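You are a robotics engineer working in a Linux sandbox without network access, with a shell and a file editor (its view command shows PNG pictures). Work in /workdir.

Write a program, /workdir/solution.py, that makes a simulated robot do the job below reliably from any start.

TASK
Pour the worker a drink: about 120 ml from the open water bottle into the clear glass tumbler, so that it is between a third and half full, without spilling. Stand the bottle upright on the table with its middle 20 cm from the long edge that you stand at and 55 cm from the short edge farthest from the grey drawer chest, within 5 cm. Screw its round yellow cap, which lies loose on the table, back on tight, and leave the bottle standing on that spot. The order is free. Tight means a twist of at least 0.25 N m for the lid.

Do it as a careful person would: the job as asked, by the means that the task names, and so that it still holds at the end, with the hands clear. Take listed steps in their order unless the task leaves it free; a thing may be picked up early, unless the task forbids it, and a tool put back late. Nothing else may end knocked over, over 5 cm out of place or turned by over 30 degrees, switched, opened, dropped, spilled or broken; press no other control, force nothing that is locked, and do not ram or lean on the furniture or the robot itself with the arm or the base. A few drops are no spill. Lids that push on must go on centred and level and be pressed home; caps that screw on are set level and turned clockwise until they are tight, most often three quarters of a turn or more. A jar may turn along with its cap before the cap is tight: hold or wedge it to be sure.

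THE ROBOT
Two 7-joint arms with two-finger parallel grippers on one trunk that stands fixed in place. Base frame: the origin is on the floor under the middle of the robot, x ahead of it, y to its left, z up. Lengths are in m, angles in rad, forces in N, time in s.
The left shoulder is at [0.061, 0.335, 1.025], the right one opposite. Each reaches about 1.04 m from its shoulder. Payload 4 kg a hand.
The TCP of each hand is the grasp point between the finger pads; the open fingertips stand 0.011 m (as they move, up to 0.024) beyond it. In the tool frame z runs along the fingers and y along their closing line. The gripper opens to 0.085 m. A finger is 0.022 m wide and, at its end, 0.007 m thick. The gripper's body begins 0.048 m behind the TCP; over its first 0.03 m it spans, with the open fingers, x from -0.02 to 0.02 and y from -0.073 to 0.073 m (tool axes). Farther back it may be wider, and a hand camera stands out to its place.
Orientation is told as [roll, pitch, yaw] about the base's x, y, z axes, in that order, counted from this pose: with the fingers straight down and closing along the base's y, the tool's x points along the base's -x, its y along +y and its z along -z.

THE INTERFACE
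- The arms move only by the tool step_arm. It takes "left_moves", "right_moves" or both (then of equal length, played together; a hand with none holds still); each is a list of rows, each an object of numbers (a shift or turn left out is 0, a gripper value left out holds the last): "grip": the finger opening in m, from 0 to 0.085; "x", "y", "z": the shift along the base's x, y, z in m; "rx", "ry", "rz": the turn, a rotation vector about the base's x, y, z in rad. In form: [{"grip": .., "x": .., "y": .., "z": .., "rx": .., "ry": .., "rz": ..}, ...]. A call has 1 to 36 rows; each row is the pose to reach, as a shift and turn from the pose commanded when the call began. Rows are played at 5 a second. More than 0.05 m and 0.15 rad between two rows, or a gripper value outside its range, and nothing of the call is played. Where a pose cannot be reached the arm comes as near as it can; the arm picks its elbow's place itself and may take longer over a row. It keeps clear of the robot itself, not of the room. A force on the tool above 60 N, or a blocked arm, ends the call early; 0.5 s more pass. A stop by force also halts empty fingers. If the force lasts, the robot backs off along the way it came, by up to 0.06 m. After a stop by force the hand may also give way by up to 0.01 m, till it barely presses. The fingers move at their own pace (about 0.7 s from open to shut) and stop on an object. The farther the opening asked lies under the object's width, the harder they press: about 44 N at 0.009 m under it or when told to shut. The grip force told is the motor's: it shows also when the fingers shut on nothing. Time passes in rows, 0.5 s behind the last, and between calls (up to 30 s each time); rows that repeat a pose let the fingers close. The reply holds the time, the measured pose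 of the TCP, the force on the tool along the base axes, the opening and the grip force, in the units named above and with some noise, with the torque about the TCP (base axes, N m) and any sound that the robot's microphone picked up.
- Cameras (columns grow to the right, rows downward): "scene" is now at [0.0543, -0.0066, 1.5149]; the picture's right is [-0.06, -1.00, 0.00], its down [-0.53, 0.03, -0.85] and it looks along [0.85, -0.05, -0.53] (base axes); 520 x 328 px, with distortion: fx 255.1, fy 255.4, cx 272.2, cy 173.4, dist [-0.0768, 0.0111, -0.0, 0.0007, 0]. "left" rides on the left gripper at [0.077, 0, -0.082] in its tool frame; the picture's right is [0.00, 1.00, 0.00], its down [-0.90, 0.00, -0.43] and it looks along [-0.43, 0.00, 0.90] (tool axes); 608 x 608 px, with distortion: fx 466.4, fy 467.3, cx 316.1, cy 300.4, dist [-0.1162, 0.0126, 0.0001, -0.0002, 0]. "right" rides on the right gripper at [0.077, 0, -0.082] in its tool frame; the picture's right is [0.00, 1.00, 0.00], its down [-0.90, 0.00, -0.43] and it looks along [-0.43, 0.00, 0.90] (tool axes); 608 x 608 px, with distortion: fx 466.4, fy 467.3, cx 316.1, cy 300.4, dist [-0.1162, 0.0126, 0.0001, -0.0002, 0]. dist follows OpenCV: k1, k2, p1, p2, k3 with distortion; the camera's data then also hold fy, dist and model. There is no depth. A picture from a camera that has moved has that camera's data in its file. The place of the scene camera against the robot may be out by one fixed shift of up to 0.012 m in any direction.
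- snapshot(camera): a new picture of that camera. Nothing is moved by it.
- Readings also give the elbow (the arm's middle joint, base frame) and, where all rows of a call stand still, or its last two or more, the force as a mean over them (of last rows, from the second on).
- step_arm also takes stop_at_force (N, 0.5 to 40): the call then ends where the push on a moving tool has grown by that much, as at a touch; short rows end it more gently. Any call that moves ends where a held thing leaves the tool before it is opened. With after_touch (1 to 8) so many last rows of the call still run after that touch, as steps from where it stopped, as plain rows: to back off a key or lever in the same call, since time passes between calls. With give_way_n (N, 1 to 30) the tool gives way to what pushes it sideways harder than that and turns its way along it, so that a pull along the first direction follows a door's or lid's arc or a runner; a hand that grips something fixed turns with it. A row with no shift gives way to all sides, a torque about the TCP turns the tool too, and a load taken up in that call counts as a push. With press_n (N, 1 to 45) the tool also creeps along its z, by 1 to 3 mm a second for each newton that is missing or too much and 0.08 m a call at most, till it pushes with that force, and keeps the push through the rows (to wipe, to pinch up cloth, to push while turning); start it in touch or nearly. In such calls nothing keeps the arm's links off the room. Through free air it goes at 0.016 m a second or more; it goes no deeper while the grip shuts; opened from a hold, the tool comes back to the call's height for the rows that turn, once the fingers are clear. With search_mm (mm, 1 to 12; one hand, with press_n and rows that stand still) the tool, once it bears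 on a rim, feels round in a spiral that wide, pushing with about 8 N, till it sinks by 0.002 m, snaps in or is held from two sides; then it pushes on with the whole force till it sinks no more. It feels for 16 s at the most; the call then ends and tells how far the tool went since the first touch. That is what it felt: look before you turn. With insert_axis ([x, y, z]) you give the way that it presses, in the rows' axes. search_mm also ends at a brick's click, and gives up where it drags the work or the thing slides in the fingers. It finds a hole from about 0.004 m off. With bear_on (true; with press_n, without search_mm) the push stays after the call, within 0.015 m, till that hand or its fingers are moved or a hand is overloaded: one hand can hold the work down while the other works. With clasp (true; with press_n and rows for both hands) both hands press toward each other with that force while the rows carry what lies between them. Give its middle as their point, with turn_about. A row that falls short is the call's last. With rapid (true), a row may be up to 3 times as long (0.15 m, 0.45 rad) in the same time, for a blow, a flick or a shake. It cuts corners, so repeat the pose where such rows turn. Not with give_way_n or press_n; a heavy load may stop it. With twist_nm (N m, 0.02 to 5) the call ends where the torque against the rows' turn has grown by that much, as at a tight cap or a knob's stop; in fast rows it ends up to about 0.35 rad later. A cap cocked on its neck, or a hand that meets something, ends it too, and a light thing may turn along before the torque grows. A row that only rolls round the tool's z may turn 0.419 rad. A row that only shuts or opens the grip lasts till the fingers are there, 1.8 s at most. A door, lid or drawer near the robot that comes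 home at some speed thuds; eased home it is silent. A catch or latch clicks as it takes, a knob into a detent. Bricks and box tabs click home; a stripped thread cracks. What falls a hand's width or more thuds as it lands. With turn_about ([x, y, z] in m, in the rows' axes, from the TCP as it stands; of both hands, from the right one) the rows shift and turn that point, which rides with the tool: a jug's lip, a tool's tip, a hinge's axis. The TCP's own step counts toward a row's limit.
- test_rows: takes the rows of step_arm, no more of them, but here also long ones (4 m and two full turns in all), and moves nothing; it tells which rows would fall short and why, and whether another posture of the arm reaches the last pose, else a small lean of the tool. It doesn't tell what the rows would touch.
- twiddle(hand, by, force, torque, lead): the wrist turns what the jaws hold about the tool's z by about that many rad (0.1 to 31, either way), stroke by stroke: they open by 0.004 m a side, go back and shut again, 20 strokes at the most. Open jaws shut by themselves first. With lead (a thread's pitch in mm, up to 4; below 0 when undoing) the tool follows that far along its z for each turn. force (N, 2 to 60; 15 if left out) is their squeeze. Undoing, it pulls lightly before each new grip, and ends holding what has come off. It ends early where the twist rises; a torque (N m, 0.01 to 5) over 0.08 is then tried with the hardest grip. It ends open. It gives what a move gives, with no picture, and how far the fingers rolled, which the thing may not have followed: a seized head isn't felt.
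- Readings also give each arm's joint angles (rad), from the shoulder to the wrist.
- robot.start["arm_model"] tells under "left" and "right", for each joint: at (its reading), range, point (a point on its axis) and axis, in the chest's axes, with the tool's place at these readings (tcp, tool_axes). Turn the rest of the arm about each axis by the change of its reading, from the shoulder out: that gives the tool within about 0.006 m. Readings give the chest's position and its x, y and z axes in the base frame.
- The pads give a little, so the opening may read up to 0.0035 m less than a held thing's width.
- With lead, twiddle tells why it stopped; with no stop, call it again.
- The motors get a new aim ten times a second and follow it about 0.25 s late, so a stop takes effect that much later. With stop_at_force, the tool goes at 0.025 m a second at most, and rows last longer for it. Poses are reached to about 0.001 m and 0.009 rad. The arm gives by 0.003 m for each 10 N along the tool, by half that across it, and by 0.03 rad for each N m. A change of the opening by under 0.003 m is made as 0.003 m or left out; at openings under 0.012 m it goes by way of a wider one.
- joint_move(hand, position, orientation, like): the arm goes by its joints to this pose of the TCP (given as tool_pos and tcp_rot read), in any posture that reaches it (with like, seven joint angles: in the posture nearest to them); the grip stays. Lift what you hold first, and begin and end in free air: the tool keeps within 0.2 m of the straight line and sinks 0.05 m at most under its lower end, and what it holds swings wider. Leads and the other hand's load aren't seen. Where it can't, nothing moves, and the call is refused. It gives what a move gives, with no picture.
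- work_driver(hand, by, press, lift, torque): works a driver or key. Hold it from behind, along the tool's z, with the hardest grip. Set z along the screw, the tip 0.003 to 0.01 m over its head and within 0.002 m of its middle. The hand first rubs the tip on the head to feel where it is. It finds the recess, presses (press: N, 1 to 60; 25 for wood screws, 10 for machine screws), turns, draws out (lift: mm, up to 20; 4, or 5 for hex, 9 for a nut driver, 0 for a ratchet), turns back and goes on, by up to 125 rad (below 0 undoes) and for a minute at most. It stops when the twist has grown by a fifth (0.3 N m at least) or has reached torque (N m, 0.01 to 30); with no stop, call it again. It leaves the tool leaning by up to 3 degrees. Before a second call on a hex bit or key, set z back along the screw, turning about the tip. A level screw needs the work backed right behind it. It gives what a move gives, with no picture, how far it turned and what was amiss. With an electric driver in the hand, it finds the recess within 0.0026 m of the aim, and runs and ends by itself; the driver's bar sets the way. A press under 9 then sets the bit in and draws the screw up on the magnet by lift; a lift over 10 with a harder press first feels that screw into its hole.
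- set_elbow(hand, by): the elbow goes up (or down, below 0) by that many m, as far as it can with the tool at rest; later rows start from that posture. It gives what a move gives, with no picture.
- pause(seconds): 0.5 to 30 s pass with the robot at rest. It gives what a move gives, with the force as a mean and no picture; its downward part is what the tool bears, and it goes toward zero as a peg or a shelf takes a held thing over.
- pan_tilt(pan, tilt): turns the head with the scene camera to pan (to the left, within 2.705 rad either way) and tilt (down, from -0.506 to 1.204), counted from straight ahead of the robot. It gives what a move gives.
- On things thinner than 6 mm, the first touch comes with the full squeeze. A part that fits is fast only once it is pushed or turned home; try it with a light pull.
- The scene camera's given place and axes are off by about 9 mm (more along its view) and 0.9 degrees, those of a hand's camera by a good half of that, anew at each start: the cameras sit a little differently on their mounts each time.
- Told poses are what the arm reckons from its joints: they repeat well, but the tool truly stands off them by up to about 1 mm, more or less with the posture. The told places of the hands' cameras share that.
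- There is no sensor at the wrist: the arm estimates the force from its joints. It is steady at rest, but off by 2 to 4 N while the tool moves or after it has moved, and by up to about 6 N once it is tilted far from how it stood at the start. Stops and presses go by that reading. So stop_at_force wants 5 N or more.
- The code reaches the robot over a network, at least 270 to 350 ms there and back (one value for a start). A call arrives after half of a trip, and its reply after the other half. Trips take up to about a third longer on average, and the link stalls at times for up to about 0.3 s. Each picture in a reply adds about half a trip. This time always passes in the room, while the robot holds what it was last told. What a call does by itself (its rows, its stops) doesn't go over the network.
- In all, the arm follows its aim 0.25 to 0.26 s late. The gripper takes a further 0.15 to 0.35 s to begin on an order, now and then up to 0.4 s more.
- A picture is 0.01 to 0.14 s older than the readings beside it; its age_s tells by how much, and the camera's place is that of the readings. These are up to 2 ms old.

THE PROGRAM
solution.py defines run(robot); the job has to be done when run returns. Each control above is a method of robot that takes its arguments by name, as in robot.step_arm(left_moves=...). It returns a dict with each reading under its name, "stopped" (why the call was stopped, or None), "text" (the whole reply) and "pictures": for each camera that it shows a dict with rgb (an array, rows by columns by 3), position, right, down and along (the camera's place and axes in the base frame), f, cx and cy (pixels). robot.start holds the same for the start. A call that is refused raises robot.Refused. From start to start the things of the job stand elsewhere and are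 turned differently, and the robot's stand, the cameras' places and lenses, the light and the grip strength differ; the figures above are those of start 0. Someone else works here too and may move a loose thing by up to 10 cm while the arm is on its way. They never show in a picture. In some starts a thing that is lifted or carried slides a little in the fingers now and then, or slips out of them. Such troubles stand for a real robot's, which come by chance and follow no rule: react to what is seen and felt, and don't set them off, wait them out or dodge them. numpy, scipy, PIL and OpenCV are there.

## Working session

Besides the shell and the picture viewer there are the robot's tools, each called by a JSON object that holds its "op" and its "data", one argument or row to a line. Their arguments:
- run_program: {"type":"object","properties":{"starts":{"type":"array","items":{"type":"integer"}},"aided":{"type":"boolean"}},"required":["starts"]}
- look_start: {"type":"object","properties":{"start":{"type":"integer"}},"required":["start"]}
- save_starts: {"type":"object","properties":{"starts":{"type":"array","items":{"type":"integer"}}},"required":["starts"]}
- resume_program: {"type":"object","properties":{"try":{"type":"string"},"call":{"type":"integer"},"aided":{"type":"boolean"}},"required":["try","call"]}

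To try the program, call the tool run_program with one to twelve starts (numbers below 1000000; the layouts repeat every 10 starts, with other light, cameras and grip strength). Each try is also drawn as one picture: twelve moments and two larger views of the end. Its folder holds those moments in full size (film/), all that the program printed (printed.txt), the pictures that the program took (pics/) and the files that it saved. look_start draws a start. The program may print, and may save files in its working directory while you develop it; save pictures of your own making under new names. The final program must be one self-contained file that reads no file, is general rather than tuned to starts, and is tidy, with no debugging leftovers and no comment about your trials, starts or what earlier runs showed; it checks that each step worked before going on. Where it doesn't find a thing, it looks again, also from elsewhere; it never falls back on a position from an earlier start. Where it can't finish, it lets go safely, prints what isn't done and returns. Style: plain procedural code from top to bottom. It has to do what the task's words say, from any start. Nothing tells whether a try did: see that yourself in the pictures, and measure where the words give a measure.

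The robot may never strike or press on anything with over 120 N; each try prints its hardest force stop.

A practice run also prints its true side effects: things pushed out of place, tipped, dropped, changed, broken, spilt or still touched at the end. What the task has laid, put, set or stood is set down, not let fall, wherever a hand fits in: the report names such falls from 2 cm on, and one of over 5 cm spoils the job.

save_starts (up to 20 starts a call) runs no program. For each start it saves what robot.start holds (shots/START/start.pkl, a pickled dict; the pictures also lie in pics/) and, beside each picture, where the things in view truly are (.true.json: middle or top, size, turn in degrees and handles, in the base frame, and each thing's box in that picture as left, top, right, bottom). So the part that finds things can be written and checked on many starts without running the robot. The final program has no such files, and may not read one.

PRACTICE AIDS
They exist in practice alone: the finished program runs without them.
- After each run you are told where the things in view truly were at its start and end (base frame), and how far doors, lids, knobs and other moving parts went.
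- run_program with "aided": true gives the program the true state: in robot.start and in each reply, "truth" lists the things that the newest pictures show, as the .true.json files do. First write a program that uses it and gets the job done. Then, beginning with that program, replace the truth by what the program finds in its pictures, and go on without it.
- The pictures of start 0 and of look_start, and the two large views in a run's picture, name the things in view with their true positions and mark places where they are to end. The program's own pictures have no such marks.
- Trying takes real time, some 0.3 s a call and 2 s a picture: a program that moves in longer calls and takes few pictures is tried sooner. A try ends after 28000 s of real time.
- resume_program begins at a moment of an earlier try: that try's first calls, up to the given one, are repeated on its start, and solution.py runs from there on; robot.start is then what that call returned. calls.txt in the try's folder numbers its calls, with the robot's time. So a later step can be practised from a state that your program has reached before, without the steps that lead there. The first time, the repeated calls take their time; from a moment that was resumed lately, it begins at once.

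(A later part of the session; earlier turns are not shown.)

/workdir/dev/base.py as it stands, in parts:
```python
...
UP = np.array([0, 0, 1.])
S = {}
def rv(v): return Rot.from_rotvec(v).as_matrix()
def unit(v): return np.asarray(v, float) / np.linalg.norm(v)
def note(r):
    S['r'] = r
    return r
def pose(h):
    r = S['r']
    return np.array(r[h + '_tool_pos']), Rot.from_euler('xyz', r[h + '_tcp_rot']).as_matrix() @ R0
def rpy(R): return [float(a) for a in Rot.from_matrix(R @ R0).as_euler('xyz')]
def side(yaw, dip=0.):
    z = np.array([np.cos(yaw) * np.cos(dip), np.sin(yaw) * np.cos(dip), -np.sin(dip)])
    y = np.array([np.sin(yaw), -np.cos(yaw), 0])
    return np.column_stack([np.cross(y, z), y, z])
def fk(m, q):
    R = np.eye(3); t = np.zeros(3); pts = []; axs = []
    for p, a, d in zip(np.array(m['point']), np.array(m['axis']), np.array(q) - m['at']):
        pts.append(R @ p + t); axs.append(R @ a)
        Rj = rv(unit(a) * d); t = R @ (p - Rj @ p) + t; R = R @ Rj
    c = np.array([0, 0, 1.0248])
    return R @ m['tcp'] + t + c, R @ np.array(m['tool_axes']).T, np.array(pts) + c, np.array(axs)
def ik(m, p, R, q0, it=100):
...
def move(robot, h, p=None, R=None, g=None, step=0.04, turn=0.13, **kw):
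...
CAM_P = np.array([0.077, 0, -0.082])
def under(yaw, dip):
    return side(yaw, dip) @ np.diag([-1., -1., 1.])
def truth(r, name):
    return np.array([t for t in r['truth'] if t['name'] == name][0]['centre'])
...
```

View /workdir/pics/m.png

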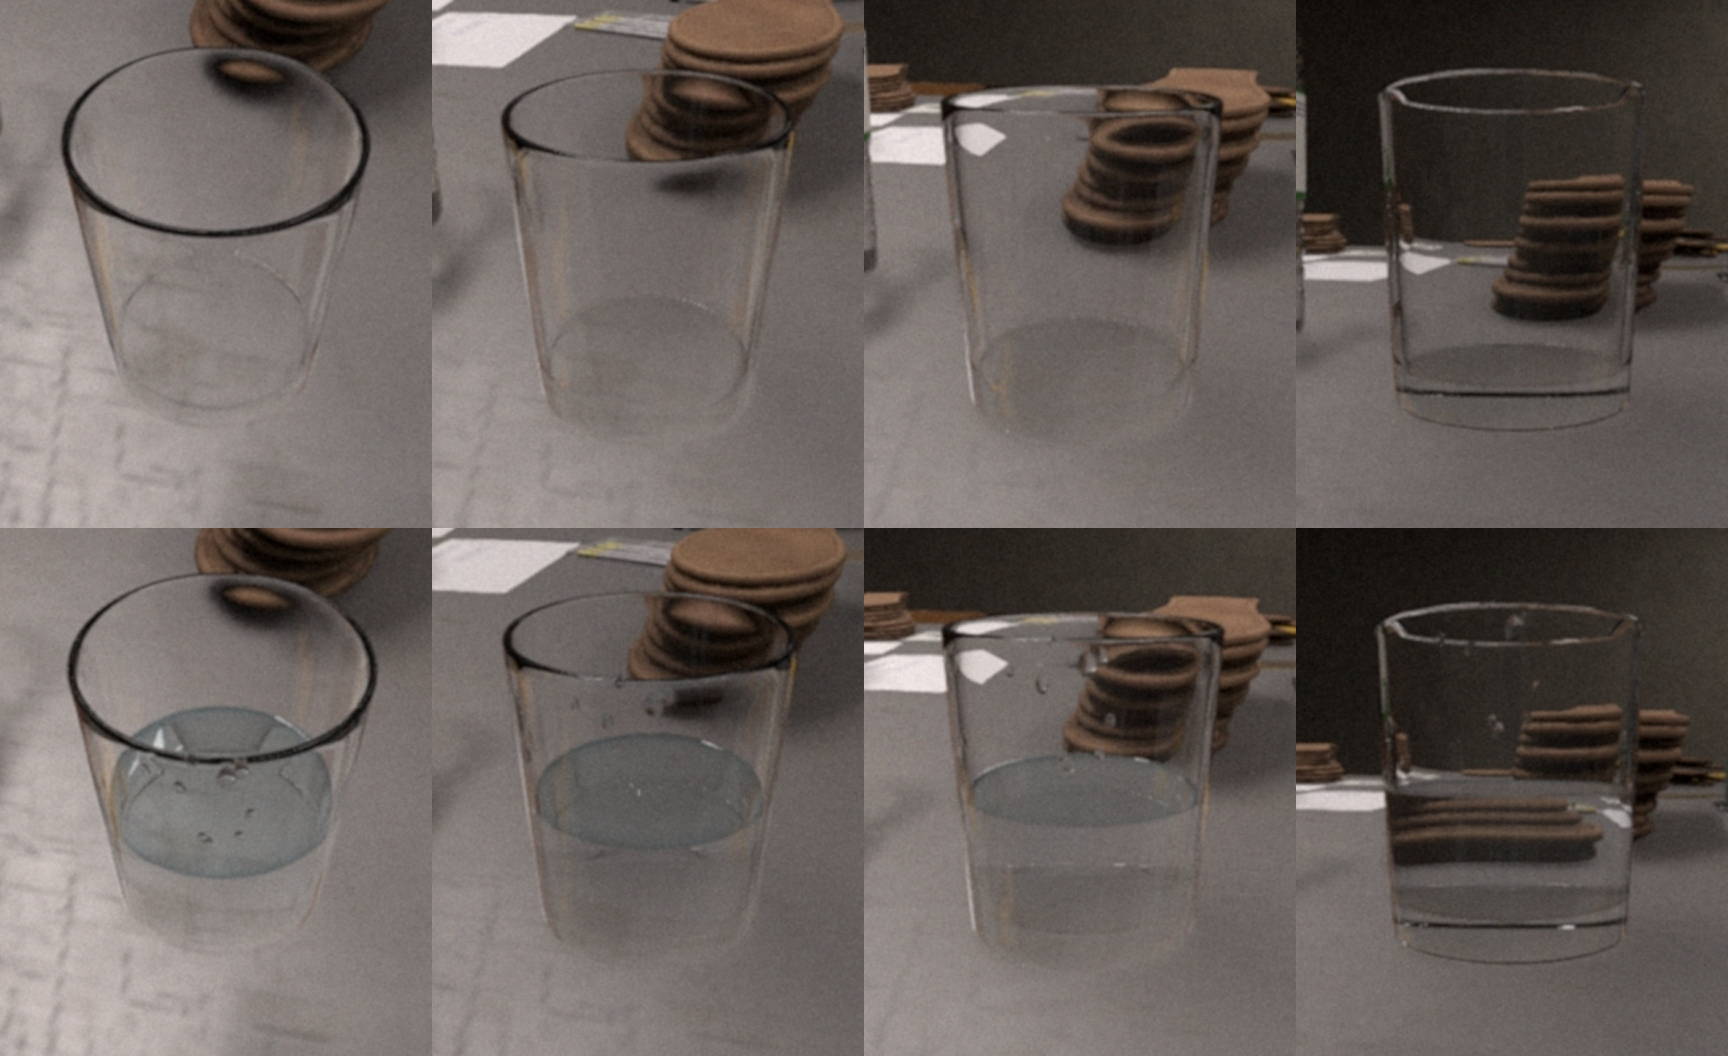

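View /workdir/pics/m2.png

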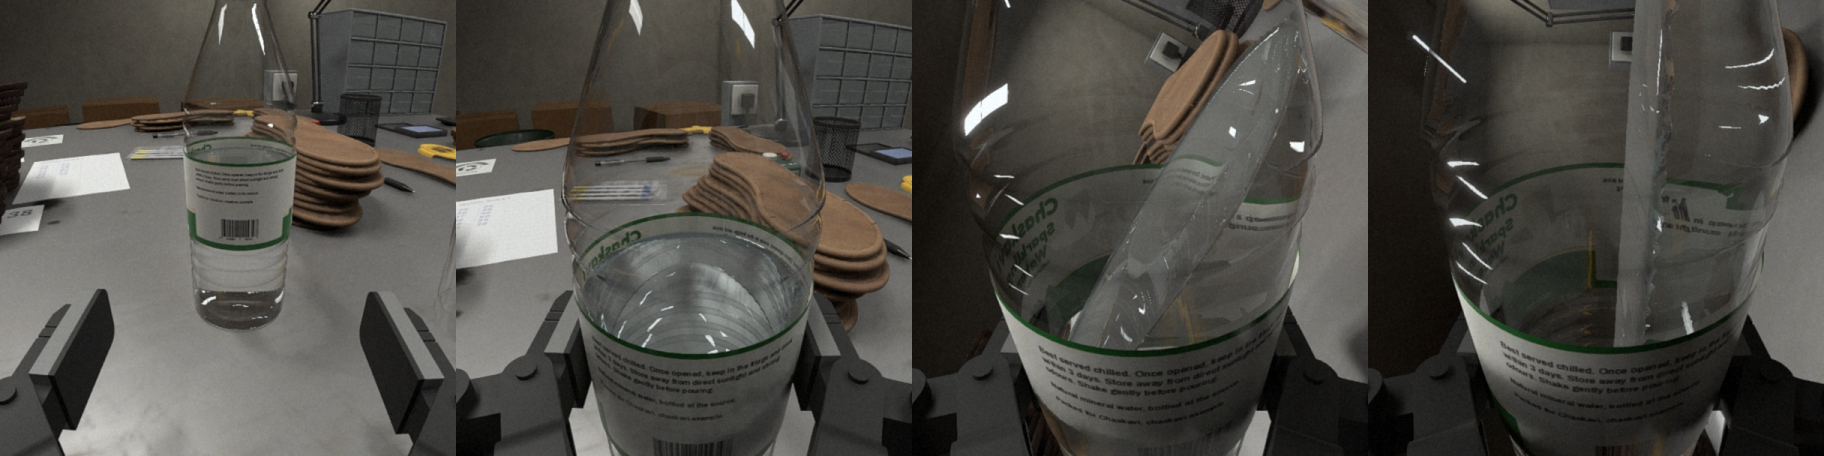

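```bash
cd /workdir; cat >> dev/base.py <<'EOF'
def cam_R(p): return np.column_stack([p['right'], p['down'], p['along']])
def project(p, X):
    c = (np.asarray(X, float) - p['position']) @ cam_R(p)
    x, y = c[..., 0] / c[..., 2], c[..., 1] / c[..., 2]
    k1, k2, p1, p2, k3 = p['dist']; r2 = x * x + y * y
    s = 1 + r2 * (k1 + r2 * (k2 + r2 * k3))
    return np.stack([p['f'] * (x * s + 2 * p1 * x * y + p2 * (r2 + 2 * x * x)) + p['cx'], p['fy'] * (y * s + p1 * (r2 + 2 * y * y) + 2 * p2 * x * y) + p['cy']], -1)
def rays(p, uv):
    K = np.array([[p['f'], 0, p['cx']], [0, p['fy'], p['cy']], [0, 0, 1.]])
    n = cv2.undistortPoints(np.asarray(uv, float).reshape(-1, 1, 2), K, np.array(p['dist'], float)).reshape(-1, 2)
    return np.c_[n, np.ones(len(n))] @ cam_R(p).T
def rectify(p, o, ex, ey, w, h, res):
    a, b = np.meshgrid(np.arange(w) * res, np.arange(h) * res)
    uv = project(p, o + a[..., None] * ex + b[..., None] * ey).astype(np.float32)
    return cv2.remap(p['rgb'], uv[..., 0], uv[..., 1], cv2.INTER_CUBIC)
def load(f): return pickle.load(open(f, 'rb'))
EOF
python3 - <<'EOF'
exec(open('dev/base.py').read())
d='runs/004_start0/'
out=[]
for n in ['full0','full1','full3','pour86','pour89','empty1']:
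    p=load(d+n+'.pkl'); im=cv2.GaussianBlur(p['rgb'].astype(np.float32),(0,0),1.2)+4
    c=np.log((im[...,2]+im[...,1])/2/im[...,0])
    c=c-np.median(c[150:250,200:420])
    out.append(np.clip(128+c*600,0,255).astype(np.uint8)[130:460,180:450][::-1,::-1])
cv2.imwrite('pics/m.png',np.hstack(out))
def side_view(p,c,zmax,w=0.1,res=0.0002):
    dv=np.r_[c[:2]-p['position'][:2],0]; dv=unit(dv); ex=np.cross(dv,UP)
    im=rectify(p,np.r_[c[:2],0.75+zmax]-ex*w/2,ex,-UP,int(w/res),int((zmax+0.02)/res),res)[...,::-1].copy()
    im=np.clip(im*1.7,0,255).astype(np.uint8)
    for k in range(0,int(zmax*100)+1):
        y=int(round((zmax-k/100)/res)); cv2.line(im,(0,y),(14,y),(0,255,255)); cv2.putText(im,str(k),(15,y+4),0,0.4,(0,255,255))
    for k in range(-4,5):
        x=int(round((w/2+k/100)/res)); cv2.line(im,(x,0),(x,10),(0,255,255))
    print(p['position'],np.linalg.norm(c[:2]-p['position'][:2]))
    return im
g=np.array([.714,-.185,0])
a=side_view(load(d+'full2.pkl'),g,0.11); b=side_view(load(d+'empty2.pkl'),g,0.11)
import json
p=json.load(open('runs/003_start0/pics/012_left.json')); p={k:(np.array(v) if isinstance(v,list) else v) for k,v in p.items()}; p['rgb']=cv2.imread('runs/003_start0/pics/012_left.png')[...,::-1].copy()
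c=side_view(p,np.array([.803,-.036,0]),0.22,0.08,0.0002)
H=c.shape[0]
cv2.imwrite('pics/m2.png',np.hstack([np.vstack([a[:H//2],b[:H//2]]),c]))
EOF
```

```text
[ 0.4998 -0.2278  0.8083] 0.21843415483847753
[ 0.5001 -0.2277  0.8069] 0.2181203796072251
[0.5905 0.0564 0.9323] 0.23171967978572733
```

View /workdir/pics/m.png

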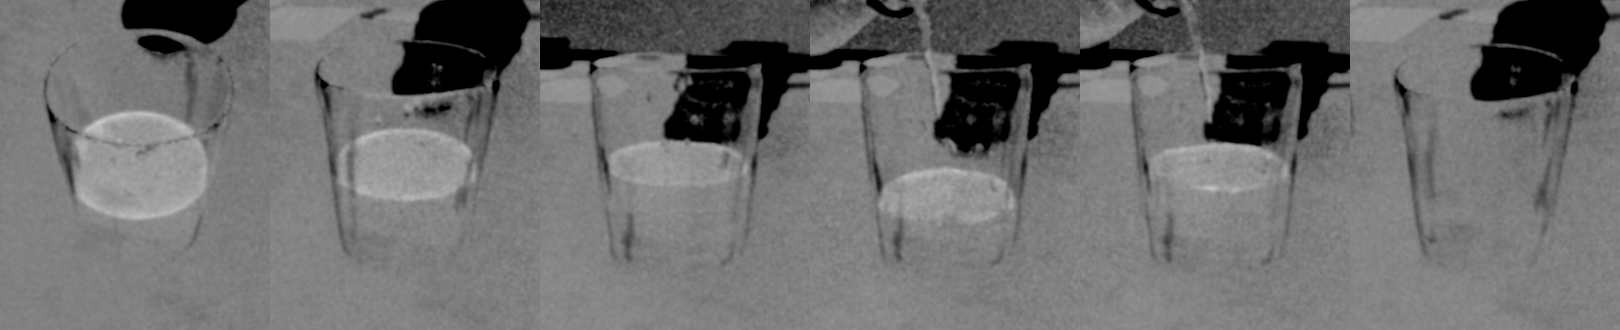

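View /workdir/pics/m2.png

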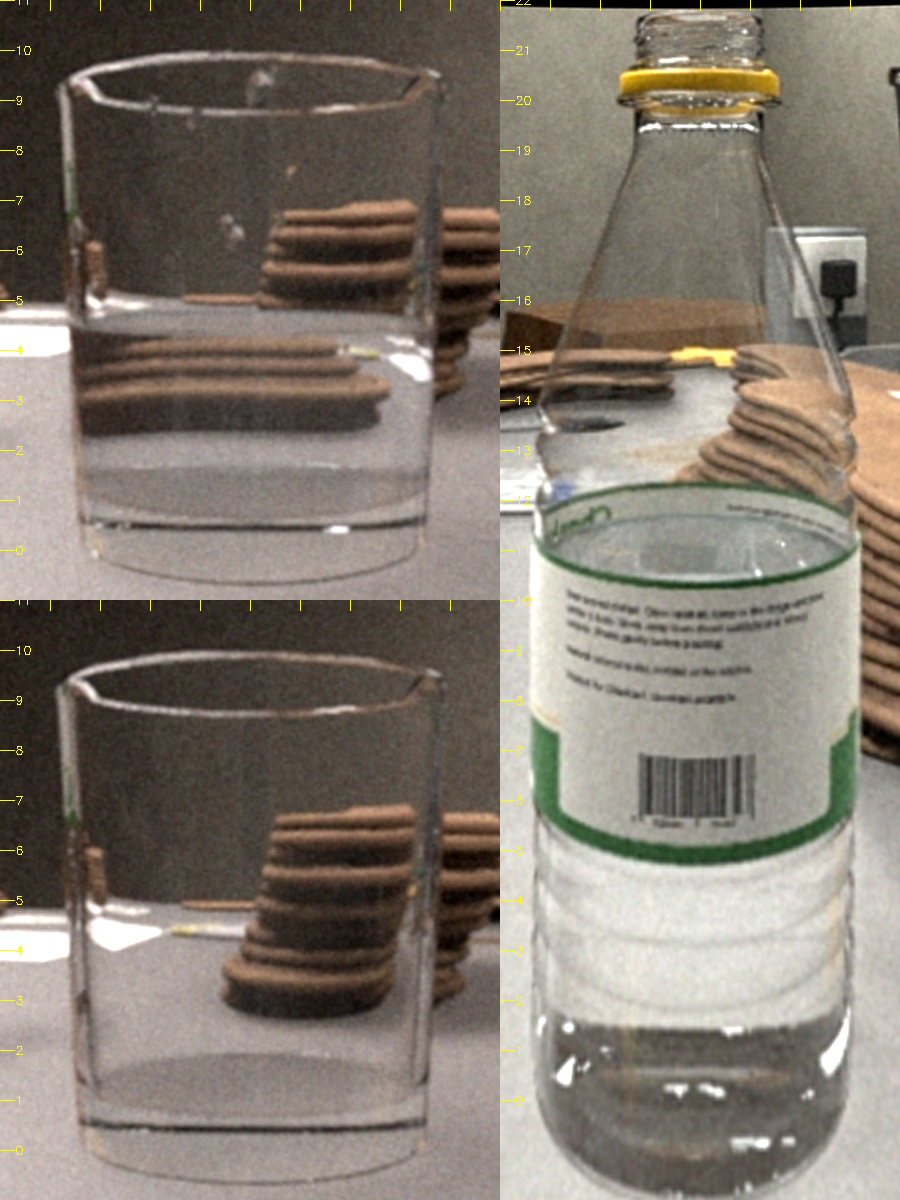

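```bash
cd /workdir; cat >> dev/base.py <<'EOF'
def aim(target, yaw, elev, dist, roll=0., off=0.):
    d = side(yaw, elev)[:, 2]
    R = rv(d * roll) @ under(yaw, elev + 0.444 - off)
    return target - dist * d - R @ CAM_P, R
def down(yaw=0., lean=0., roll=0.):
    R = under(yaw, np.pi / 2 - lean)
    return rv(R[:, 2] * roll) @ R
def follow(m, q, p, R, n=15):
    p0, Ra = fk(m, q)[:2]; dr = Rot.from_matrix(R @ Ra.T).as_rotvec(); worst = 0
    for k in np.linspace(0, 1, n):
        q, e = ik(m, p0 + (p - p0) * k, rv(dr * k) @ Ra, q); worst = max(worst, e)
    return q, worst
def margin(m, q):
    lo, hi = np.array(m['range']).T
    return np.minimum(q - lo, hi - q).min()
EOF
python3 - <<'EOF'
exec(open('dev/base.py').read())
s=load('shots/0/start.pkl')
m=s['arm_model']['right']
G=[[.714,-.185],[.613,-.33],[.615,-.17],[.729,-.269],[.68,-.129],[.55,-.35],[.8,-.1],[.65,-.43],[.6,-.07]]
for yaw in [.5,.8,1.1]:
  for roll in [0.6,1.2,1.57,2.2]:
    res=[]
    for g in G:
        q,_=follow(m,np.array(m['at']),np.array([.5,-.35,1.1]),down(0,0,1.0))
        p,R=aim(np.r_[g,.81],yaw,.62,.26,roll)
        q,e=follow(m,q,p,R,8)
        res.append((round(margin(m,q),2),round(q[5],1),round(e,3)))
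    print(yaw,roll,' '.join(f'{a:.2f}/{b:.1f}'+('!' if c>.002 else '') for a,b,c in res),p-np.r_[g,.75])
EOF
```

```text
0.5 0.6 0.03/0.5 0.03/0.7 0.03/0.4 0.03/0.7 0.03/0.4 0.03/0.8 0.03/0.6 0.03/1.1 0.03/0.2 [-0.0855 -0.0688  0.1719]
0.5 1.2 0.03/0.5 0.03/0.7 0.03/0.3 0.03/0.7 0.03/0.3 0.03/0.8 0.03/0.5 0.03/1.0 0.03/0.1 [-0.0875 -0.0843  0.1589]
0.5 1.57 0.03/0.4 0.03/0.7 0.03/0.2 0.03/0.6 0.03/0.2 0.03/0.8 0.03/0.4 0.03/1.0 0.03/-0.1 [-0.0927 -0.0898  0.1488]
0.5 2.2 0.03/0.1 0.03/0.6 0.03/-0.1 0.03/0.4 0.03/-0.2 0.03/0.7 0.03/1.9! 0.03/1.0 0.07/-0.7 [-0.1062 -0.0896  0.1324]
0.8 0.6 0.03/1.1 0.03/1.4 0.03/0.8 0.03/1.4 0.03/0.8 0.03/1.4 0.03/1.1 0.03/2.0! 0.03/0.6 [-0.0613 -0.0909  0.1719]
0.8 1.2 0.03/1.0 0.03/1.2 0.03/0.8 0.03/1.2 0.03/0.8 0.03/1.2 0.03/1.0 0.03/1.6 0.03/0.5 [-0.0587 -0.1064  0.1589]
0.8 1.57 0.03/1.0 0.03/1.2 0.03/0.8 0.03/1.2 0.03/0.8 0.03/1.2 0.03/1.0 0.03/1.5 0.03/0.5 [-0.0621 -0.1131  0.1488]
0.8 2.2 0.03/0.9 0.03/1.2 0.03/0.6 0.03/1.2 0.03/0.6 0.03/1.2 0.03/0.9 0.03/1.6 0.03/0.2 [-0.075  -0.117   0.1324]
1.1 0.6 0.03/1.9! 0.03/2.0! 0.03/1.5 0.03/2.0! 0.03/1.7! 0.03/2.0! 0.03/1.8! 0.03/2.0! 0.03/1.1 [-0.0317 -0.105   0.1719]
1.1 1.2 0.03/1.6 0.03/1.8 0.03/1.3 0.03/2.0! 0.03/1.4 0.03/1.8 0.03/1.8! 0.03/2.0! 0.03/1.0 [-0.0247 -0.119   0.1589]
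1.1 1.57 0.03/1.5 0.03/1.7 0.03/1.2 0.03/2.0! 0.03/1.3 0.03/1.6 0.03/1.8! 0.03/2.0! 0.03/1.0 [-0.0259 -0.1264  0.1488]
1.1 2.2 0.03/1.6 0.03/1.7 0.03/1.2 0.19/1.8 0.03/1.3 0.03/1.6 0.29/1.6 0.03/2.0! 0.03/0.9 [-0.037  -0.1339  0.1324]
```

```bash
cd /workdir; python3 - <<'EOF'
exec(open('dev/base.py').read())
s=load('shots/0/start.pkl')
m=s['arm_model']['right']
print(down(0,0,0)); 
q0,e=follow(m,np.array(m['at']),np.array([.5,-.35,1.1]),down(0,0,1.0)); print(q0,e)
for yaw,roll in [(.8,1.57),(.8,-1.57),(.8,3.0)]:
    p,R=aim(np.r_[.714,-.185,.81],yaw,.62,.26,roll)
    print(R[:,2],follow(m,q0,p,R,15))
EOF
```

```text
[[-1.  0.  0.]
 [ 0.  1.  0.]
 [-0.  0. -1.]]
[ 0.1948  0.3083  0.3525  1.3281 -0.1051  1.5235  2.2889] 2.6751330112915378e-05
[ 0.2038  0.8264 -0.525 ] (array([-0.8434,  1.1779, -0.9594,  1.3378, -0.1932,  0.955 ,  3.0243]), np.float64(9.931511357397421e-05))
[ 0.8201  0.2278 -0.525 ] (array([-0.4799,  0.7452, -0.7063,  2.3595,  3.0243,  0.8284,  2.4315]), np.float64(9.541357123489725e-05))
[ 0.6407  0.7467 -0.1786] (array([-0.2099,  1.0794,  0.4042,  1.9714, -1.8867,  1.6916,  3.0243]), np.float64(0.004662648708211595))
```

```bash
cd /workdir; python3 - <<'EOF'
exec(open('dev/base.py').read())
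s=load('shots/0/start.pkl')
m=s['arm_model']['right']
G=[[.714,-.185],[.613,-.33],[.615,-.17],[.729,-.269],[.55,-.35],[.8,-.1],[.65,-.43],[.6,-.07]]
for yaw in [.6,.9,1.2]:
    q0,e=ik(m,np.array([.52,-.42,1.05]),down(yaw),[-.3,.4,0,1.4,0,1.3,-2.0]); print('ready',q0)
    for g in G:
        p,R=aim(np.r_[g,.81],yaw,.62,.26,0)
        q,e=follow(m,q0,p,R,12)
        print(yaw,g,q,round(e,3),p-np.r_[g,.75])
EOF
```

```text
ready [-0.175   0.3872  0.0319  1.3589 -0.0123  1.3958 -2.3348]
0.6 [0.714, -0.185] [-0.1382  0.5066 -0.1997  1.7523 -0.3772  0.4911 -2.2596] 0.0 [-0.0862 -0.059   0.1768]
0.6 [0.613, -0.33] [-0.5581  0.3722 -0.2053  1.9855 -0.6406  0.5919 -1.6614] 0.0 [-0.0862 -0.059   0.1768]
0.6 [0.615, -0.17] [-0.1646  0.3274 -0.262   2.0643 -0.4933  0.3577 -2.1779] 0.0 [-0.0862 -0.059   0.1768]
0.6 [0.729, -0.269] [-0.3146  0.5494 -0.2004  1.6743 -0.4343  0.5947 -2.0575] 0.0 [-0.0862 -0.059   0.1768]
0.6 [0.55, -0.35] [-0.6487  0.2781 -0.1411  2.1292 -0.7396  0.6377 -1.4412] 0.0 [-0.0862 -0.059   0.1768]
0.6 [0.8, -0.1] [ 0.0907  0.6829 -0.1186  1.4081 -0.2329  0.6029 -2.5448] 0.0 [-0.0862 -0.059   0.1768]
0.6 [0.65, -0.43] [-0.6832  0.5173 -0.1605  1.7277 -0.5642  0.7674 -1.6045] 0.0 [-0.0862 -0.059   0.1768]
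0.6 [0.6, -0.07] [ 0.1989  0.3282 -0.1719  2.0533 -0.2424  0.2801 -2.6727] 0.0 [-0.0862 -0.059   0.1768]
ready [-0.2155  0.389  -0.03    1.3572  0.0115  1.3958 -2.0558]
0.9 [0.714, -0.185] [-0.2708  0.6188 -0.2551  1.554  -0.4076  0.7345 -1.8883] 0.0 [-0.0649 -0.0818  0.1768]
0.9 [0.613, -0.33] [-0.6222  0.5056 -0.2189  1.757  -0.5313  0.8382 -1.4551] 0.0 [-0.0649 -0.0818  0.1768]
0.9 [0.615, -0.17] [-0.3242  0.4328 -0.3012  1.8986 -0.529   0.5947 -1.7661] 0.0 [-0.0649 -0.0818  0.1768]
0.9 [0.729, -0.269] [-0.4026  0.6777 -0.2326  1.436  -0.4149  0.8615 -1.7612] 0.0 [-0.0649 -0.0818  0.1768]
0.9 [0.55, -0.35] [-0.7204  0.4184 -0.1791  1.9047 -0.5864  0.8549 -1.2852] 0.0 [-0.0649 -0.0818  0.1768]
0.9 [0.8, -0.1] [-0.0553  0.7914 -0.2115  1.2052 -0.2972  0.8272 -2.1438] 0.0 [-0.0649 -0.0818  0.1768]
0.9 [0.65, -0.43] [-0.7154  0.6645 -0.1806  1.4527 -0.4631  1.0312 -1.4253] 0.0 [-0.0649 -0.0818  0.1768]
0.9 [0.6, -0.07] [-0.0871  0.4124 -0.3221  1.9366 -0.4548  0.4616 -2.0525] 0.0 [-0.0649 -0.0818  0.1768]
ready [-0.2562  0.3917 -0.0923  1.3554  0.0357  1.3962 -1.7769]
1.2 [0.714, -0.185] [-0.3093  0.7692 -0.2781  1.2643 -0.3504  1.0233 -1.6538] 0.0 [-0.0379 -0.0974  0.1768]
1.2 [0.613, -0.33] [-0.6228  0.6565 -0.2423  1.4792 -0.4081  1.0869 -1.3101] 0.0 [-0.0379 -0.0974  0.1768]
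1.2 [0.615, -0.17] [-0.3728  0.5684 -0.3113  1.6608 -0.4369  0.8505 -1.5456] 0.0 [-0.0379 -0.0974  0.1768]
1.2 [0.729, -0.269] [-0.4154  0.845  -0.2541  1.1036 -0.3422  1.167  -1.5619] 0.0 [-0.0379 -0.0974  0.1768]
1.2 [0.55, -0.35] [-0.7205  0.5657 -0.2189  1.6471 -0.4405  1.0688 -1.1719] 0.0 [-0.0379 -0.0974  0.1768]
1.2 [0.8, -0.1] [-0.1046  0.9656 -0.2548  0.8489 -0.2811  1.1547 -1.8729] 0.0 [-0.0379 -0.0974  0.1768]
1.2 [0.65, -0.43] [-0.6947  0.8355 -0.2087  1.1142 -0.3564  1.313  -1.2841] 0.0 [-0.0379 -0.0974  0.1768]
1.2 [0.6, -0.07] [-0.1884  0.5335 -0.3476  1.7327 -0.4286  0.7115 -1.7347] 0.0 [-0.0379 -0.0974  0.1768]
```

```bash
cd /workdir; cat >> dev/base.py <<'EOF'
def snap(robot, c, tag):
    r = robot.snapshot(camera=c)
    p = r['pictures'][c]
    p['tool'] = pose(c) if c != 'scene' else None
    p['truth'] = [t for t in r.get('truth', []) if t['name'] in ('water bottle', 'tumbler', 'lid')]
    pickle.dump(p, open(f'{tag}.pkl', 'wb'))
    print('snap', tag, [(t['name'], t['centre'], t['tilt'], t['yaw']) for t in p['truth']])
    return r
def show(r, h, tag):
    note(r); print(tag, r['time'], r[h + '_tool_pos'], r[h + '_wrist_force'], r[h + '_wrist_torque'], r[h + '_opening'], r[h + '_grip_force'], r[h + '_joint angles'][6], r['stopped'], [l for l in r['text'].split('\n') if not l.startswith(('left_', 'right_', 'chest', 'head', 'time'))])
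def grip(robot, h, w): show(robot.step_arm(**{h + '_moves': [{'grip': w}]}), h, f'grip {w}')
EOF
cat > dev/e3.py <<'EOF'
def run(robot):
    note(robot.start)
    b = truth(robot.start, 'water bottle'); g = truth(robot.start, 'tumbler')
    spot = [t for t in robot.start['truth'] if 'spot' in t['name']][0]['top']
    edge = spot[0] - 0.25; goal = np.array([edge + 0.2, spot[1] - 0.13, 0.75])
    cap = np.array([spot[0] - 0.03, spot[1] - 0.01, 0.75])
    move(robot, 'left', [0.53, 0.40, 1.17], down(0.2, 0.2)); snap(robot, 'left', 'survL')
    move(robot, 'right', [0.53, -0.14, 1.2], down(0, 0.2)); snap(robot, 'right', 'survR')
    move(robot, 'right', [0.45, -0.35, 1.15], down(0, 0, 0.8))
    yaw = np.arctan2(cap[1] - 0.335, cap[0] - 0.06); lean = 0.3
    for k, (roll, dist) in enumerate([(-2.6, .11), (-1.3, .11), (0, .11)]):
        R = down(yaw, lean, roll)
        if k == 0: move(robot, 'left', cap - 0.2 * R[:, 2], down(yaw, lean, -1.3))
        move(robot, 'left', cap - dist * R[:, 2], R); snap(robot, 'left', f'capL{k}')
    at = cap + [0, 0, 0.0075] - 0.0195 * R[:, 2]
    move(robot, 'left', at - 0.04 * R[:, 2], R, 0.055); snap(robot, 'left', 'capL3')
    move(robot, 'left', at, R, step=0.008)
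    grip(robot, 'left', 0.027); snap(robot, 'left', 'capL4')
    move(robot, 'left', at + [0, 0, 0.025], R, step=0.01); snap(robot, 'left', 'capL5')
    stage = np.array([edge + 0.065, -0.045, 0.75])
    move(robot, 'left', at - cap + stage + [0, 0, 0.025], R, step=0.03)
    move(robot, 'left', at - cap + stage + [0, 0, 0.0005], R, step=0.008)
    grip(robot, 'left', 0.055)
    move(robot, 'left', at - cap + stage - 0.1 * R[:, 2], R, 0.085); snap(robot, 'left', 'capL6')
    move(robot, 'left', [0.5, 0.25, 1.05], down(0, 0, -1.0))
    yaw = -0.45; R = side(yaw); d = R[:, 2]
    gp = np.array([b[0], b[1], 0.75 + 0.085])
    show(robot.joint_move(hand='left', position=list(gp - 0.17 * d + [0, 0, 0.12]), orientation=rpy(side(yaw, 0.3)), like=[0.72, 0.9, 0.2, 2.1, -0.2, -1.2, -0.2]), 'left', 'jm')
    print(S['r']['left_joint angles'])
    snap(robot, 'left', 'botL0')
    move(robot, 'left', gp - 0.10 * d, R); snap(robot, 'left', 'botL1')
    move(robot, 'left', gp + 0.003 * d, R, step=0.02)
    for w in [0.064, 0.060, 0.057, 0.054]:
        grip(robot, 'left', w); show(robot.pause(seconds=1), 'left', 'pause')
    snap(robot, 'left', 'botL2')
    off = gp + 0.003 * d - np.r_[b[:2], 0.75]
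    move(robot, 'left', gp + 0.003 * d + [0, 0, 0.02], R, step=0.01)
    move(robot, 'left', goal + off + [0, 0, 0.02], R, step=0.015)
    move(robot, 'left', goal + off, R, step=0.005); snap(robot, 'left', 'botL3')
    for k, (roll, dist) in enumerate([(2.8, .11), (1.4, .11), (0, .11)]):
        Rr = down(0, 0, roll)
        if k == 0: move(robot, 'right', stage + [-0.03, -0.03, 0.3], down(0, 0, 1.4))
        move(robot, 'right', stage + [0, 0, dist + 0.05], Rr); snap(robot, 'right', f'capR{k}')
    at = stage + [0, 0, 0.0265]
    move(robot, 'right', at + [0, 0, 0.04], Rr, 0.055); snap(robot, 'right', 'capR3')
    move(robot, 'right', at, Rr, step=0.008)
    grip(robot, 'right', 0.027); snap(robot, 'right', 'capR4')
    move(robot, 'right', at + [0, 0, 0.25], Rr); snap(robot, 'right', 'capR5')
    move(robot, 'left', goal + off + [0, 0, 0.015], R, step=0.01)
    move(robot, 'left', stage + off + [0, 0, 0.015], R, step=0.015)
    move(robot, 'left', stage + off, R, step=0.005)
    r = snap(robot, 'right', 'neck0')
    b = truth(r, 'water bottle')
    move(robot, 'right', np.r_[b[:2], 0.963 + 0.0265 + 0.006], Rr); snap(robot, 'right', 'neck1')
    show(robot.step_arm(right_moves=[{}] * 5, press_n=6), 'right', 'press'); snap(robot, 'right', 'neck2')
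    show(robot.twiddle(hand='right', by=12, force=20, torque=0.4, lead=3), 'right', 'twiddle'); snap(robot, 'right', 'neck3')
    show(S['r'], 'left', 'left')
EOF
cat dev/base.py dev/e3.py > solution.py
```

```text
(no output)
```

{"op": "run_program", "data": {
  "starts": [0],
  "aided": true
}}

```text
start 0: the program ran to its end; ended at 135 s after 67 calls; force stops 0; side effects: bottle is still touched; picture: runs/005_start0/film.png
truly, at the start (base frame, m): water bottle middle [0.803, -0.036, 0.856], turned 128.0 degrees; tumbler middle [0.714, -0.185, 0.796], turned -122.0 degrees; table marking spot top [0.85, 0.23, 0.75], turned -90.0 degrees
truly, at the end (base frame, m): water bottle middle [0.665, -0.045, 0.857], turned 137.0 degrees; tumbler middle [0.714, -0.185, 0.796], turned -122.0 degrees; table marking spot top [0.85, 0.23, 0.75], turned -90.0 degrees; pen middle [0.674, 0.158, 0.755], turned -63.0 degrees; lid middle [0.822, 0.217, 0.756], turned -96.0 degrees; marked left insole middle [0.982, -0.196, 0.805], turned -179.0 degrees; marked left insole middle [0.984, -0.177, 0.768], turned -178.0 degrees; marked left insole middle [0.991, -0.191, 0.793], turned -179.0 degrees; marked left insole middle [0.989, -0.203, 0.818], turned 177.0 degrees; marked left insole middle [0.996, -0.193, 0.799], turned -180.0 degrees; marked left insole middle [0.995, -0.201, 0.812], turned 177.0 degrees; marked left insole middle [0.999, -0.183, 0.775], turned -179.0 degrees; marked left insole middle [0.999, -0.175, 0.761], turned -173.0 degrees; marked left insole middle [1.0, -0.17, 0.756], turned -176.0 degrees; marked left insole middle [0.995, -0.206, 0.824], turned 176.0 degrees; marked left insole middle [1.0, -0.187, 0.787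], turned -177.0 degrees
0.822, 0.217, 0.756], 0, -96.0)]
move right t 110.2 [ 0.6641 -0.0454  1.0261] err [-0.0009 -0.0004 -0.0004] [-0.007  0.004 -0.002] None [] [0.433, 1.138, -0.768, 0.026, 0.754, 1.979, 2.69] F [0.5, -2.6, 0.4] [0.32, 0.15, 0.04] 0.0274 0.0
snap capR5 [('water bottle', [0.8, 0.1, 0.857], 0, 133.0), ('tumbler', [0.714, -0.185, 0.796], 0, -122.0), ('lid', [0.822, 0.217, 0.756], 0, -96.0)]
move left t 112.1 [0.8029 0.0993 0.8489] err [ 0.0002  0.0006 -0.0011] [-0.0006 -0.0017 -0.0004] None [] [0.325, 1.26, 0.188, 1.653, 0.187, -1.37, -0.22] F [-1.2, 0.7, -7.2] [-0.24, -0.44, -0.1] 0.057 13.5
move left t 116.0 [ 0.6675 -0.0468  0.85  ] err [-0.0002 -0.0005  0.    ] [-0.0006 -0.0017  0.0016] None [] [0.642, 1.23, 0.016, 1.874, -0.185, -1.529, -0.009] F [-0.5, 2.6, -5.6] [-0.12, -0.2, -0.27] 0.057 12.6
move left t 117.7 [ 0.6681 -0.0467  0.836 ] err [ 0.0004 -0.0004  0.001 ] [0.0001 0.0002 0.0016] None [] [0.642, 1.265, 0.017, 1.854, -0.185, -1.543, -0.012] F [0.3, 0.8, -5.2] [-0.14, -0.25, -0.01] 0.057 12.8
snap neck0 [('water bottle', [0.666, -0.045, 0.857], 0, 135.0), ('tumbler', [0.714, -0.185, 0.796], 0, -122.0), ('lid', [0.822, 0.217, 0.756], 0, -96.0)]
move right t 119.4 [ 0.6671 -0.0447  0.9962] err [0.0011 0.0003 0.0007] [ 0.003 -0.003 -0.002] None [] [0.361, 1.112, -0.787, 0.25, 0.723, 1.854, 2.599] F [-0.8, -1.4, 0.2] [0.13, 0.03, -0.05] 0.0274 0.1
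snap neck1 [('water bottle', [0.665, -0.045, 0.857], 0, 135.0), ('tumbler', [0.714, -0.185, 0.796], 0, -122.0), ('lid', [0.822, 0.217, 0.756], 0, -96.0)]
press 121.8 [0.6669, -0.0446, 0.982] [-0.5, -0.1, 0.8] [-0.02, 0.04, -0.14] 0.0274 0.0 2.564 None ["right joints allow a turn about the tool's z of: [5.76, -0.524]"]
snap neck2 [('water bottle', [0.665, -0.045, 0.857], 0, 135.0), ('tumbler', [0.714, -0.185, 0.796], 0, -122.0), ('lid', [0.822, 0.217, 0.756], 0, -96.0)]
twiddle 134.5 [0.6663, -0.0442, 0.9817] [1.0, -1.5, 0.3] [0.27, 0.21, -0.09] 0.0389 0.0 2.532 the twist at the wrist rose to the torque asked for ['fingers rolled: 0.017', 'strokes: 2', 'stopped: the twist at the wrist rose to the torque asked for']
snap neck3 [('water bottle', [0.665, -0.045, 0.857], 0, 137.0), ('tumbler', [0.714, -0.185, 0.796], 0, -122.0), ('lid', [0.822, 0.217, 0.756], 0, -96.0)]
left 134.5 [0.6678, -0.0466, 0.8364] [-0.7, 0.2, -1.0] [0.04, 0.13, 0.01] 0.0562 13.0 -0.009 the twist at the wrist rose to the torque asked for ['fingers rolled: 0.017', 'strokes: 2', 'stopped: the twist at the wrist rose to the torque asked for']
```

```bash
cd /workdir; sed -e 's/err \[[^]]*\] \[[^]]*\]//' -e "s/('water bottle'/(B/; s/('tumbler', [^)]*), //" runs/005_start0/printed.txt | cut -c1-210 | sed -n 8,46p; python3 -c "
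import cv2,numpy as np,pickle
d='runs/005_start0/'
L=lambda n: pickle.load(open(d+n+'.pkl','rb'))['rgb'][...,::-1]
cv2.imwrite('pics/m.png',cv2.resize(np.vstack([np.hstack([L(n) for n in r]) for r in (('survL','survR','capL0','capL2'),('capL3','capL4','capL5','neck0'))]),None,fx=.75,fy=.75,interpolation=cv2.INTER_AREA))
"
```

```text
snap capL0 [(B, [0.803, -0.036, 0.856], 0, 128.0), ('lid', [0.82, 0.22, 0.756], 0, -90.0)]
move left t 19.4 [0.7876 0.224  0.8551]  None [] [0.12, 0.981, -0.056, 0.941, 0.061, 0.922, 1.817] F [-0.5, -0.5, -1.1] [-0.11, -0.14, -0.02] 0.0851 0.1
snap capL1 [(B, [0.803, -0.036, 0.856], 0, 128.0), ('lid', [0.82, 0.22, 0.756], 0, -90.0)]
move left t 23.0 [0.7882 0.2251 0.8553]  None [] [0.005, 1.009, -0.353, 0.937, 0.367, 0.942, 2.965] F [0.6, -1.6, -1.3] [0.2, 0.04, -0.02] 0.0851 0.1
snap capL2 [(B, [0.803, -0.036, 0.856], 0, 128.0), ('lid', [0.82, 0.22, 0.756], 0, -90.0)]
move left t 25.4 [0.8028 0.2232 0.8134]  None [] [0.016, 1.094, -0.342, 0.887, 0.379, 0.908, 2.964] F [-1.6, 0.2, 0.6] [-0.19, -0.24, 0.17] 0.0551 0.0
snap capL3 [(B, [0.803, -0.036, 0.856], 0, 128.0), ('lid', [0.82, 0.22, 0.756], 0, -90.0)]
move left t 28.1 [0.8151 0.2203 0.7767]  None [] [0.028, 1.173, -0.337, 0.829, 0.389, 0.883, 2.967] F [-0.7, -1.7, 1.2] [0.07, 0.05, 0.08] 0.0551 0.2
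grip 0.027 30.1 [0.8149, 0.2205, 0.7771] [-0.5, -0.8, 2.6] [0.1, 0.04, 0.04] 0.0311 17.3 2.978 None ["left joints allow a turn about the tool's z of: [0.175, -6.283]"]
snap capL4 [(B, [0.803, -0.036, 0.856], 0, 128.0), ('lid', [0.82, 0.22, 0.757], 0, -90.0)]
move left t 32.7 [0.8134 0.2211 0.7998]  stopped in row 3 (left hand): the held thing left the tool; the commanded pose is now the measured one [] [0.035, 1.14, -0.314, 0.819, 0.351, 0.923, 2.988] F [-0.1, 0.0,
snap capL5 [(B, [0.803, -0.036, 0.856], 0, 128.0), ('lid', [0.822, 0.217, 0.756], 0, -96.0)]
move left t 34.2 [0.8021 0.1995 0.8006]  stopped in row 1 (left hand): the held thing left the tool; the commanded pose is now the measured one [] [0.065, 1.114, -0.307, 0.874, 0.358, 0.894, 2.941] F [-0.1, -2.
move left t 42.3 [ 0.6597 -0.044   0.7764]  None [] [0.539, 1.037, -0.164, 1.11, 0.394, 0.766, 2.431] F [-0.4, -0.9, 0.3] [0.03, 0.11, 0.12] 0.0266 0.1
grip 0.055 44.0 [0.6596, -0.0439, 0.7762] [-0.5, -0.9, 0.3] [0.03, 0.11, 0.12] 0.0548 0.1 2.431 None ["left joints allow a turn about the tool's z of: [0.873, -6.283]"]
move left t 45.6 [ 0.6295 -0.0402  0.872 ]  None [] [0.543, 0.857, -0.199, 1.173, 0.387, 0.89, 2.426] F [-2.1, -1.0, 1.4] [-0.1, -0.12, 0.16] 0.0847 0.1
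snap capL6 [(B, [0.803, -0.036, 0.856], 0, 128.0), ('lid', [0.822, 0.217, 0.756], 0, -96.0)]
move left t 49.9 [0.501  0.2495 1.0501]  None [] [0.162, 0.337, -0.024, 1.435, 0.012, 1.367, 1.958] F [-0.7, -0.8, 0.1] [-0.01, -0.08, 0.1] 0.0847 0.1
jm 58.5 [0.6497, 0.0376, 0.9545] [-0.6, 0.4, -3.0] [-0.27, -0.35, -0.07] 0.0847 0.0 -0.073 None []
[0.536, 0.696, 0.101, 2.149, 0.019, -0.969, -0.073]
snap botL0 [(B, [0.803, -0.036, 0.856], 0, 128.0), ('lid', [0.822, 0.217, 0.756], 0, -96.0)]
move left t 61.1 [0.7137 0.0081 0.8359]  None [] [0.538, 1.272, 0.106, 1.819, -0.056, -1.517, -0.099] F [-2.6, 1.0, -3.7] [-0.3, -0.45, 0.18] 0.0847 0.1
snap botL1 [(B, [0.803, -0.036, 0.856], 0, 128.0), ('lid', [0.822, 0.217, 0.756], 0, -96.0)]
move left t 63.9 [ 0.8056 -0.0374  0.8348]  None [] [0.524, 1.326, 0.108, 1.45, -0.051, -1.203, -0.087] F [-0.3, 1.4, -1.9] [-0.39, -0.19, -0.2] 0.0847 0.1
grip 0.064 65.5 [0.8054, -0.0374, 0.8349] [-0.4, 1.0, -1.7] [-0.38, -0.16, -0.17] 0.064 0.1 -0.087 None ["left joints allow a turn about the tool's z of: [4.887, -4.887]"]
pause 67.3 [0.8054, -0.0374, 0.8349] [-0.3, 1.1, -1.8] [-0.38, -0.17, -0.18] 0.064 0.1 -0.087 None []
grip 0.06 68.9 [0.8054, -0.0373, 0.835] [-0.5, 1.2, -1.4] [-0.37, -0.16, -0.17] 0.0607 3.0 -0.087 None ["left joints allow a turn about the tool's z of: [4.887, -4.887]"]
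pause 70.8 [0.8054, -0.0373, 0.835] [-0.5, 1.2, -1.3] [-0.36, -0.17, -0.18] 0.0607 3.5 -0.087 None []
grip 0.057 72.3 [0.8052, -0.0373, 0.835] [-0.8, 1.2, -1.4] [-0.39, -0.2, -0.16] 0.0588 8.0 -0.087 None ["left joints allow a turn about the tool's z of: [4.887, -4.887]"]
pause 74.3 [0.8052, -0.0373, 0.835] [-0.7, 1.2, -1.5] [-0.4, -0.19, -0.18] 0.0588 8.1 -0.087 None []
grip 0.054 75.8 [0.8051, -0.0372, 0.835] [-0.9, 1.2, -1.4] [-0.36, -0.17, -0.16] 0.0573 14.3 -0.087 None ["left joints allow a turn about the tool's z of: [4.887, -4.887]"]
pause 77.7 [0.8051, -0.0372, 0.835] [-0.7, 1.3, -1.5] [-0.35, -0.19, -0.17] 0.0573 14.4 -0.087 None []
snap botL2 [(B, [0.803, -0.036, 0.857], 0, 128.0), ('tumbler', [0.714, -0.185, 0.796], 0, -122.0)]
move left t 79.8 [ 0.8056 -0.0376  0.8542]  None [] [0.524, 1.279, 0.106, 1.478, -0.045, -1.178, -0.086] F [-1.5, -0.3, -5.6] [-0.2, -0.27, 0.14] 0.0573 14.7
move left t 82.8 [0.8026 0.0983 0.8554]  None [] [0.333, 1.246, 0.192, 1.665, 0.175, -1.367, -0.22] F [-0.8, -0.3, -5.5] [-0.08, -0.21, 0.04] 0.0573 14.3
move left t 84.7 [0.803  0.0988 0.835 ]  None [] [0.326, 1.293, 0.188, 1.632, 0.178, -1.386, -0.218] F [-1.3, 2.2, -4.0] [-0.24, -0.12, -0.08] 0.0573 14.4
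snap botL3 [(B, [0.801, 0.099, 0.857], 0, 128.0), ('lid', [0.822, 0.217, 0.756], 0, -96.0)]
move right t 88.1 [ 0.6352 -0.0753  1.0495]  None [] [0.475, 0.871, 0.253, 0.501, -0.197, 1.784, 1.388] F [1.2, -1.3, -1.4] [0.19, 0.18, 0.09] 0.0851 0.0
move right t 91.2 [ 0.6652 -0.0447  0.9108]  None [] [0.565, 1.019, 0.435, 0.665, -0.363, 1.506, 0.044] F [0.8, -0.5, -1.7] [0.03, 0.19, 0.1] 0.0851 0.0
```

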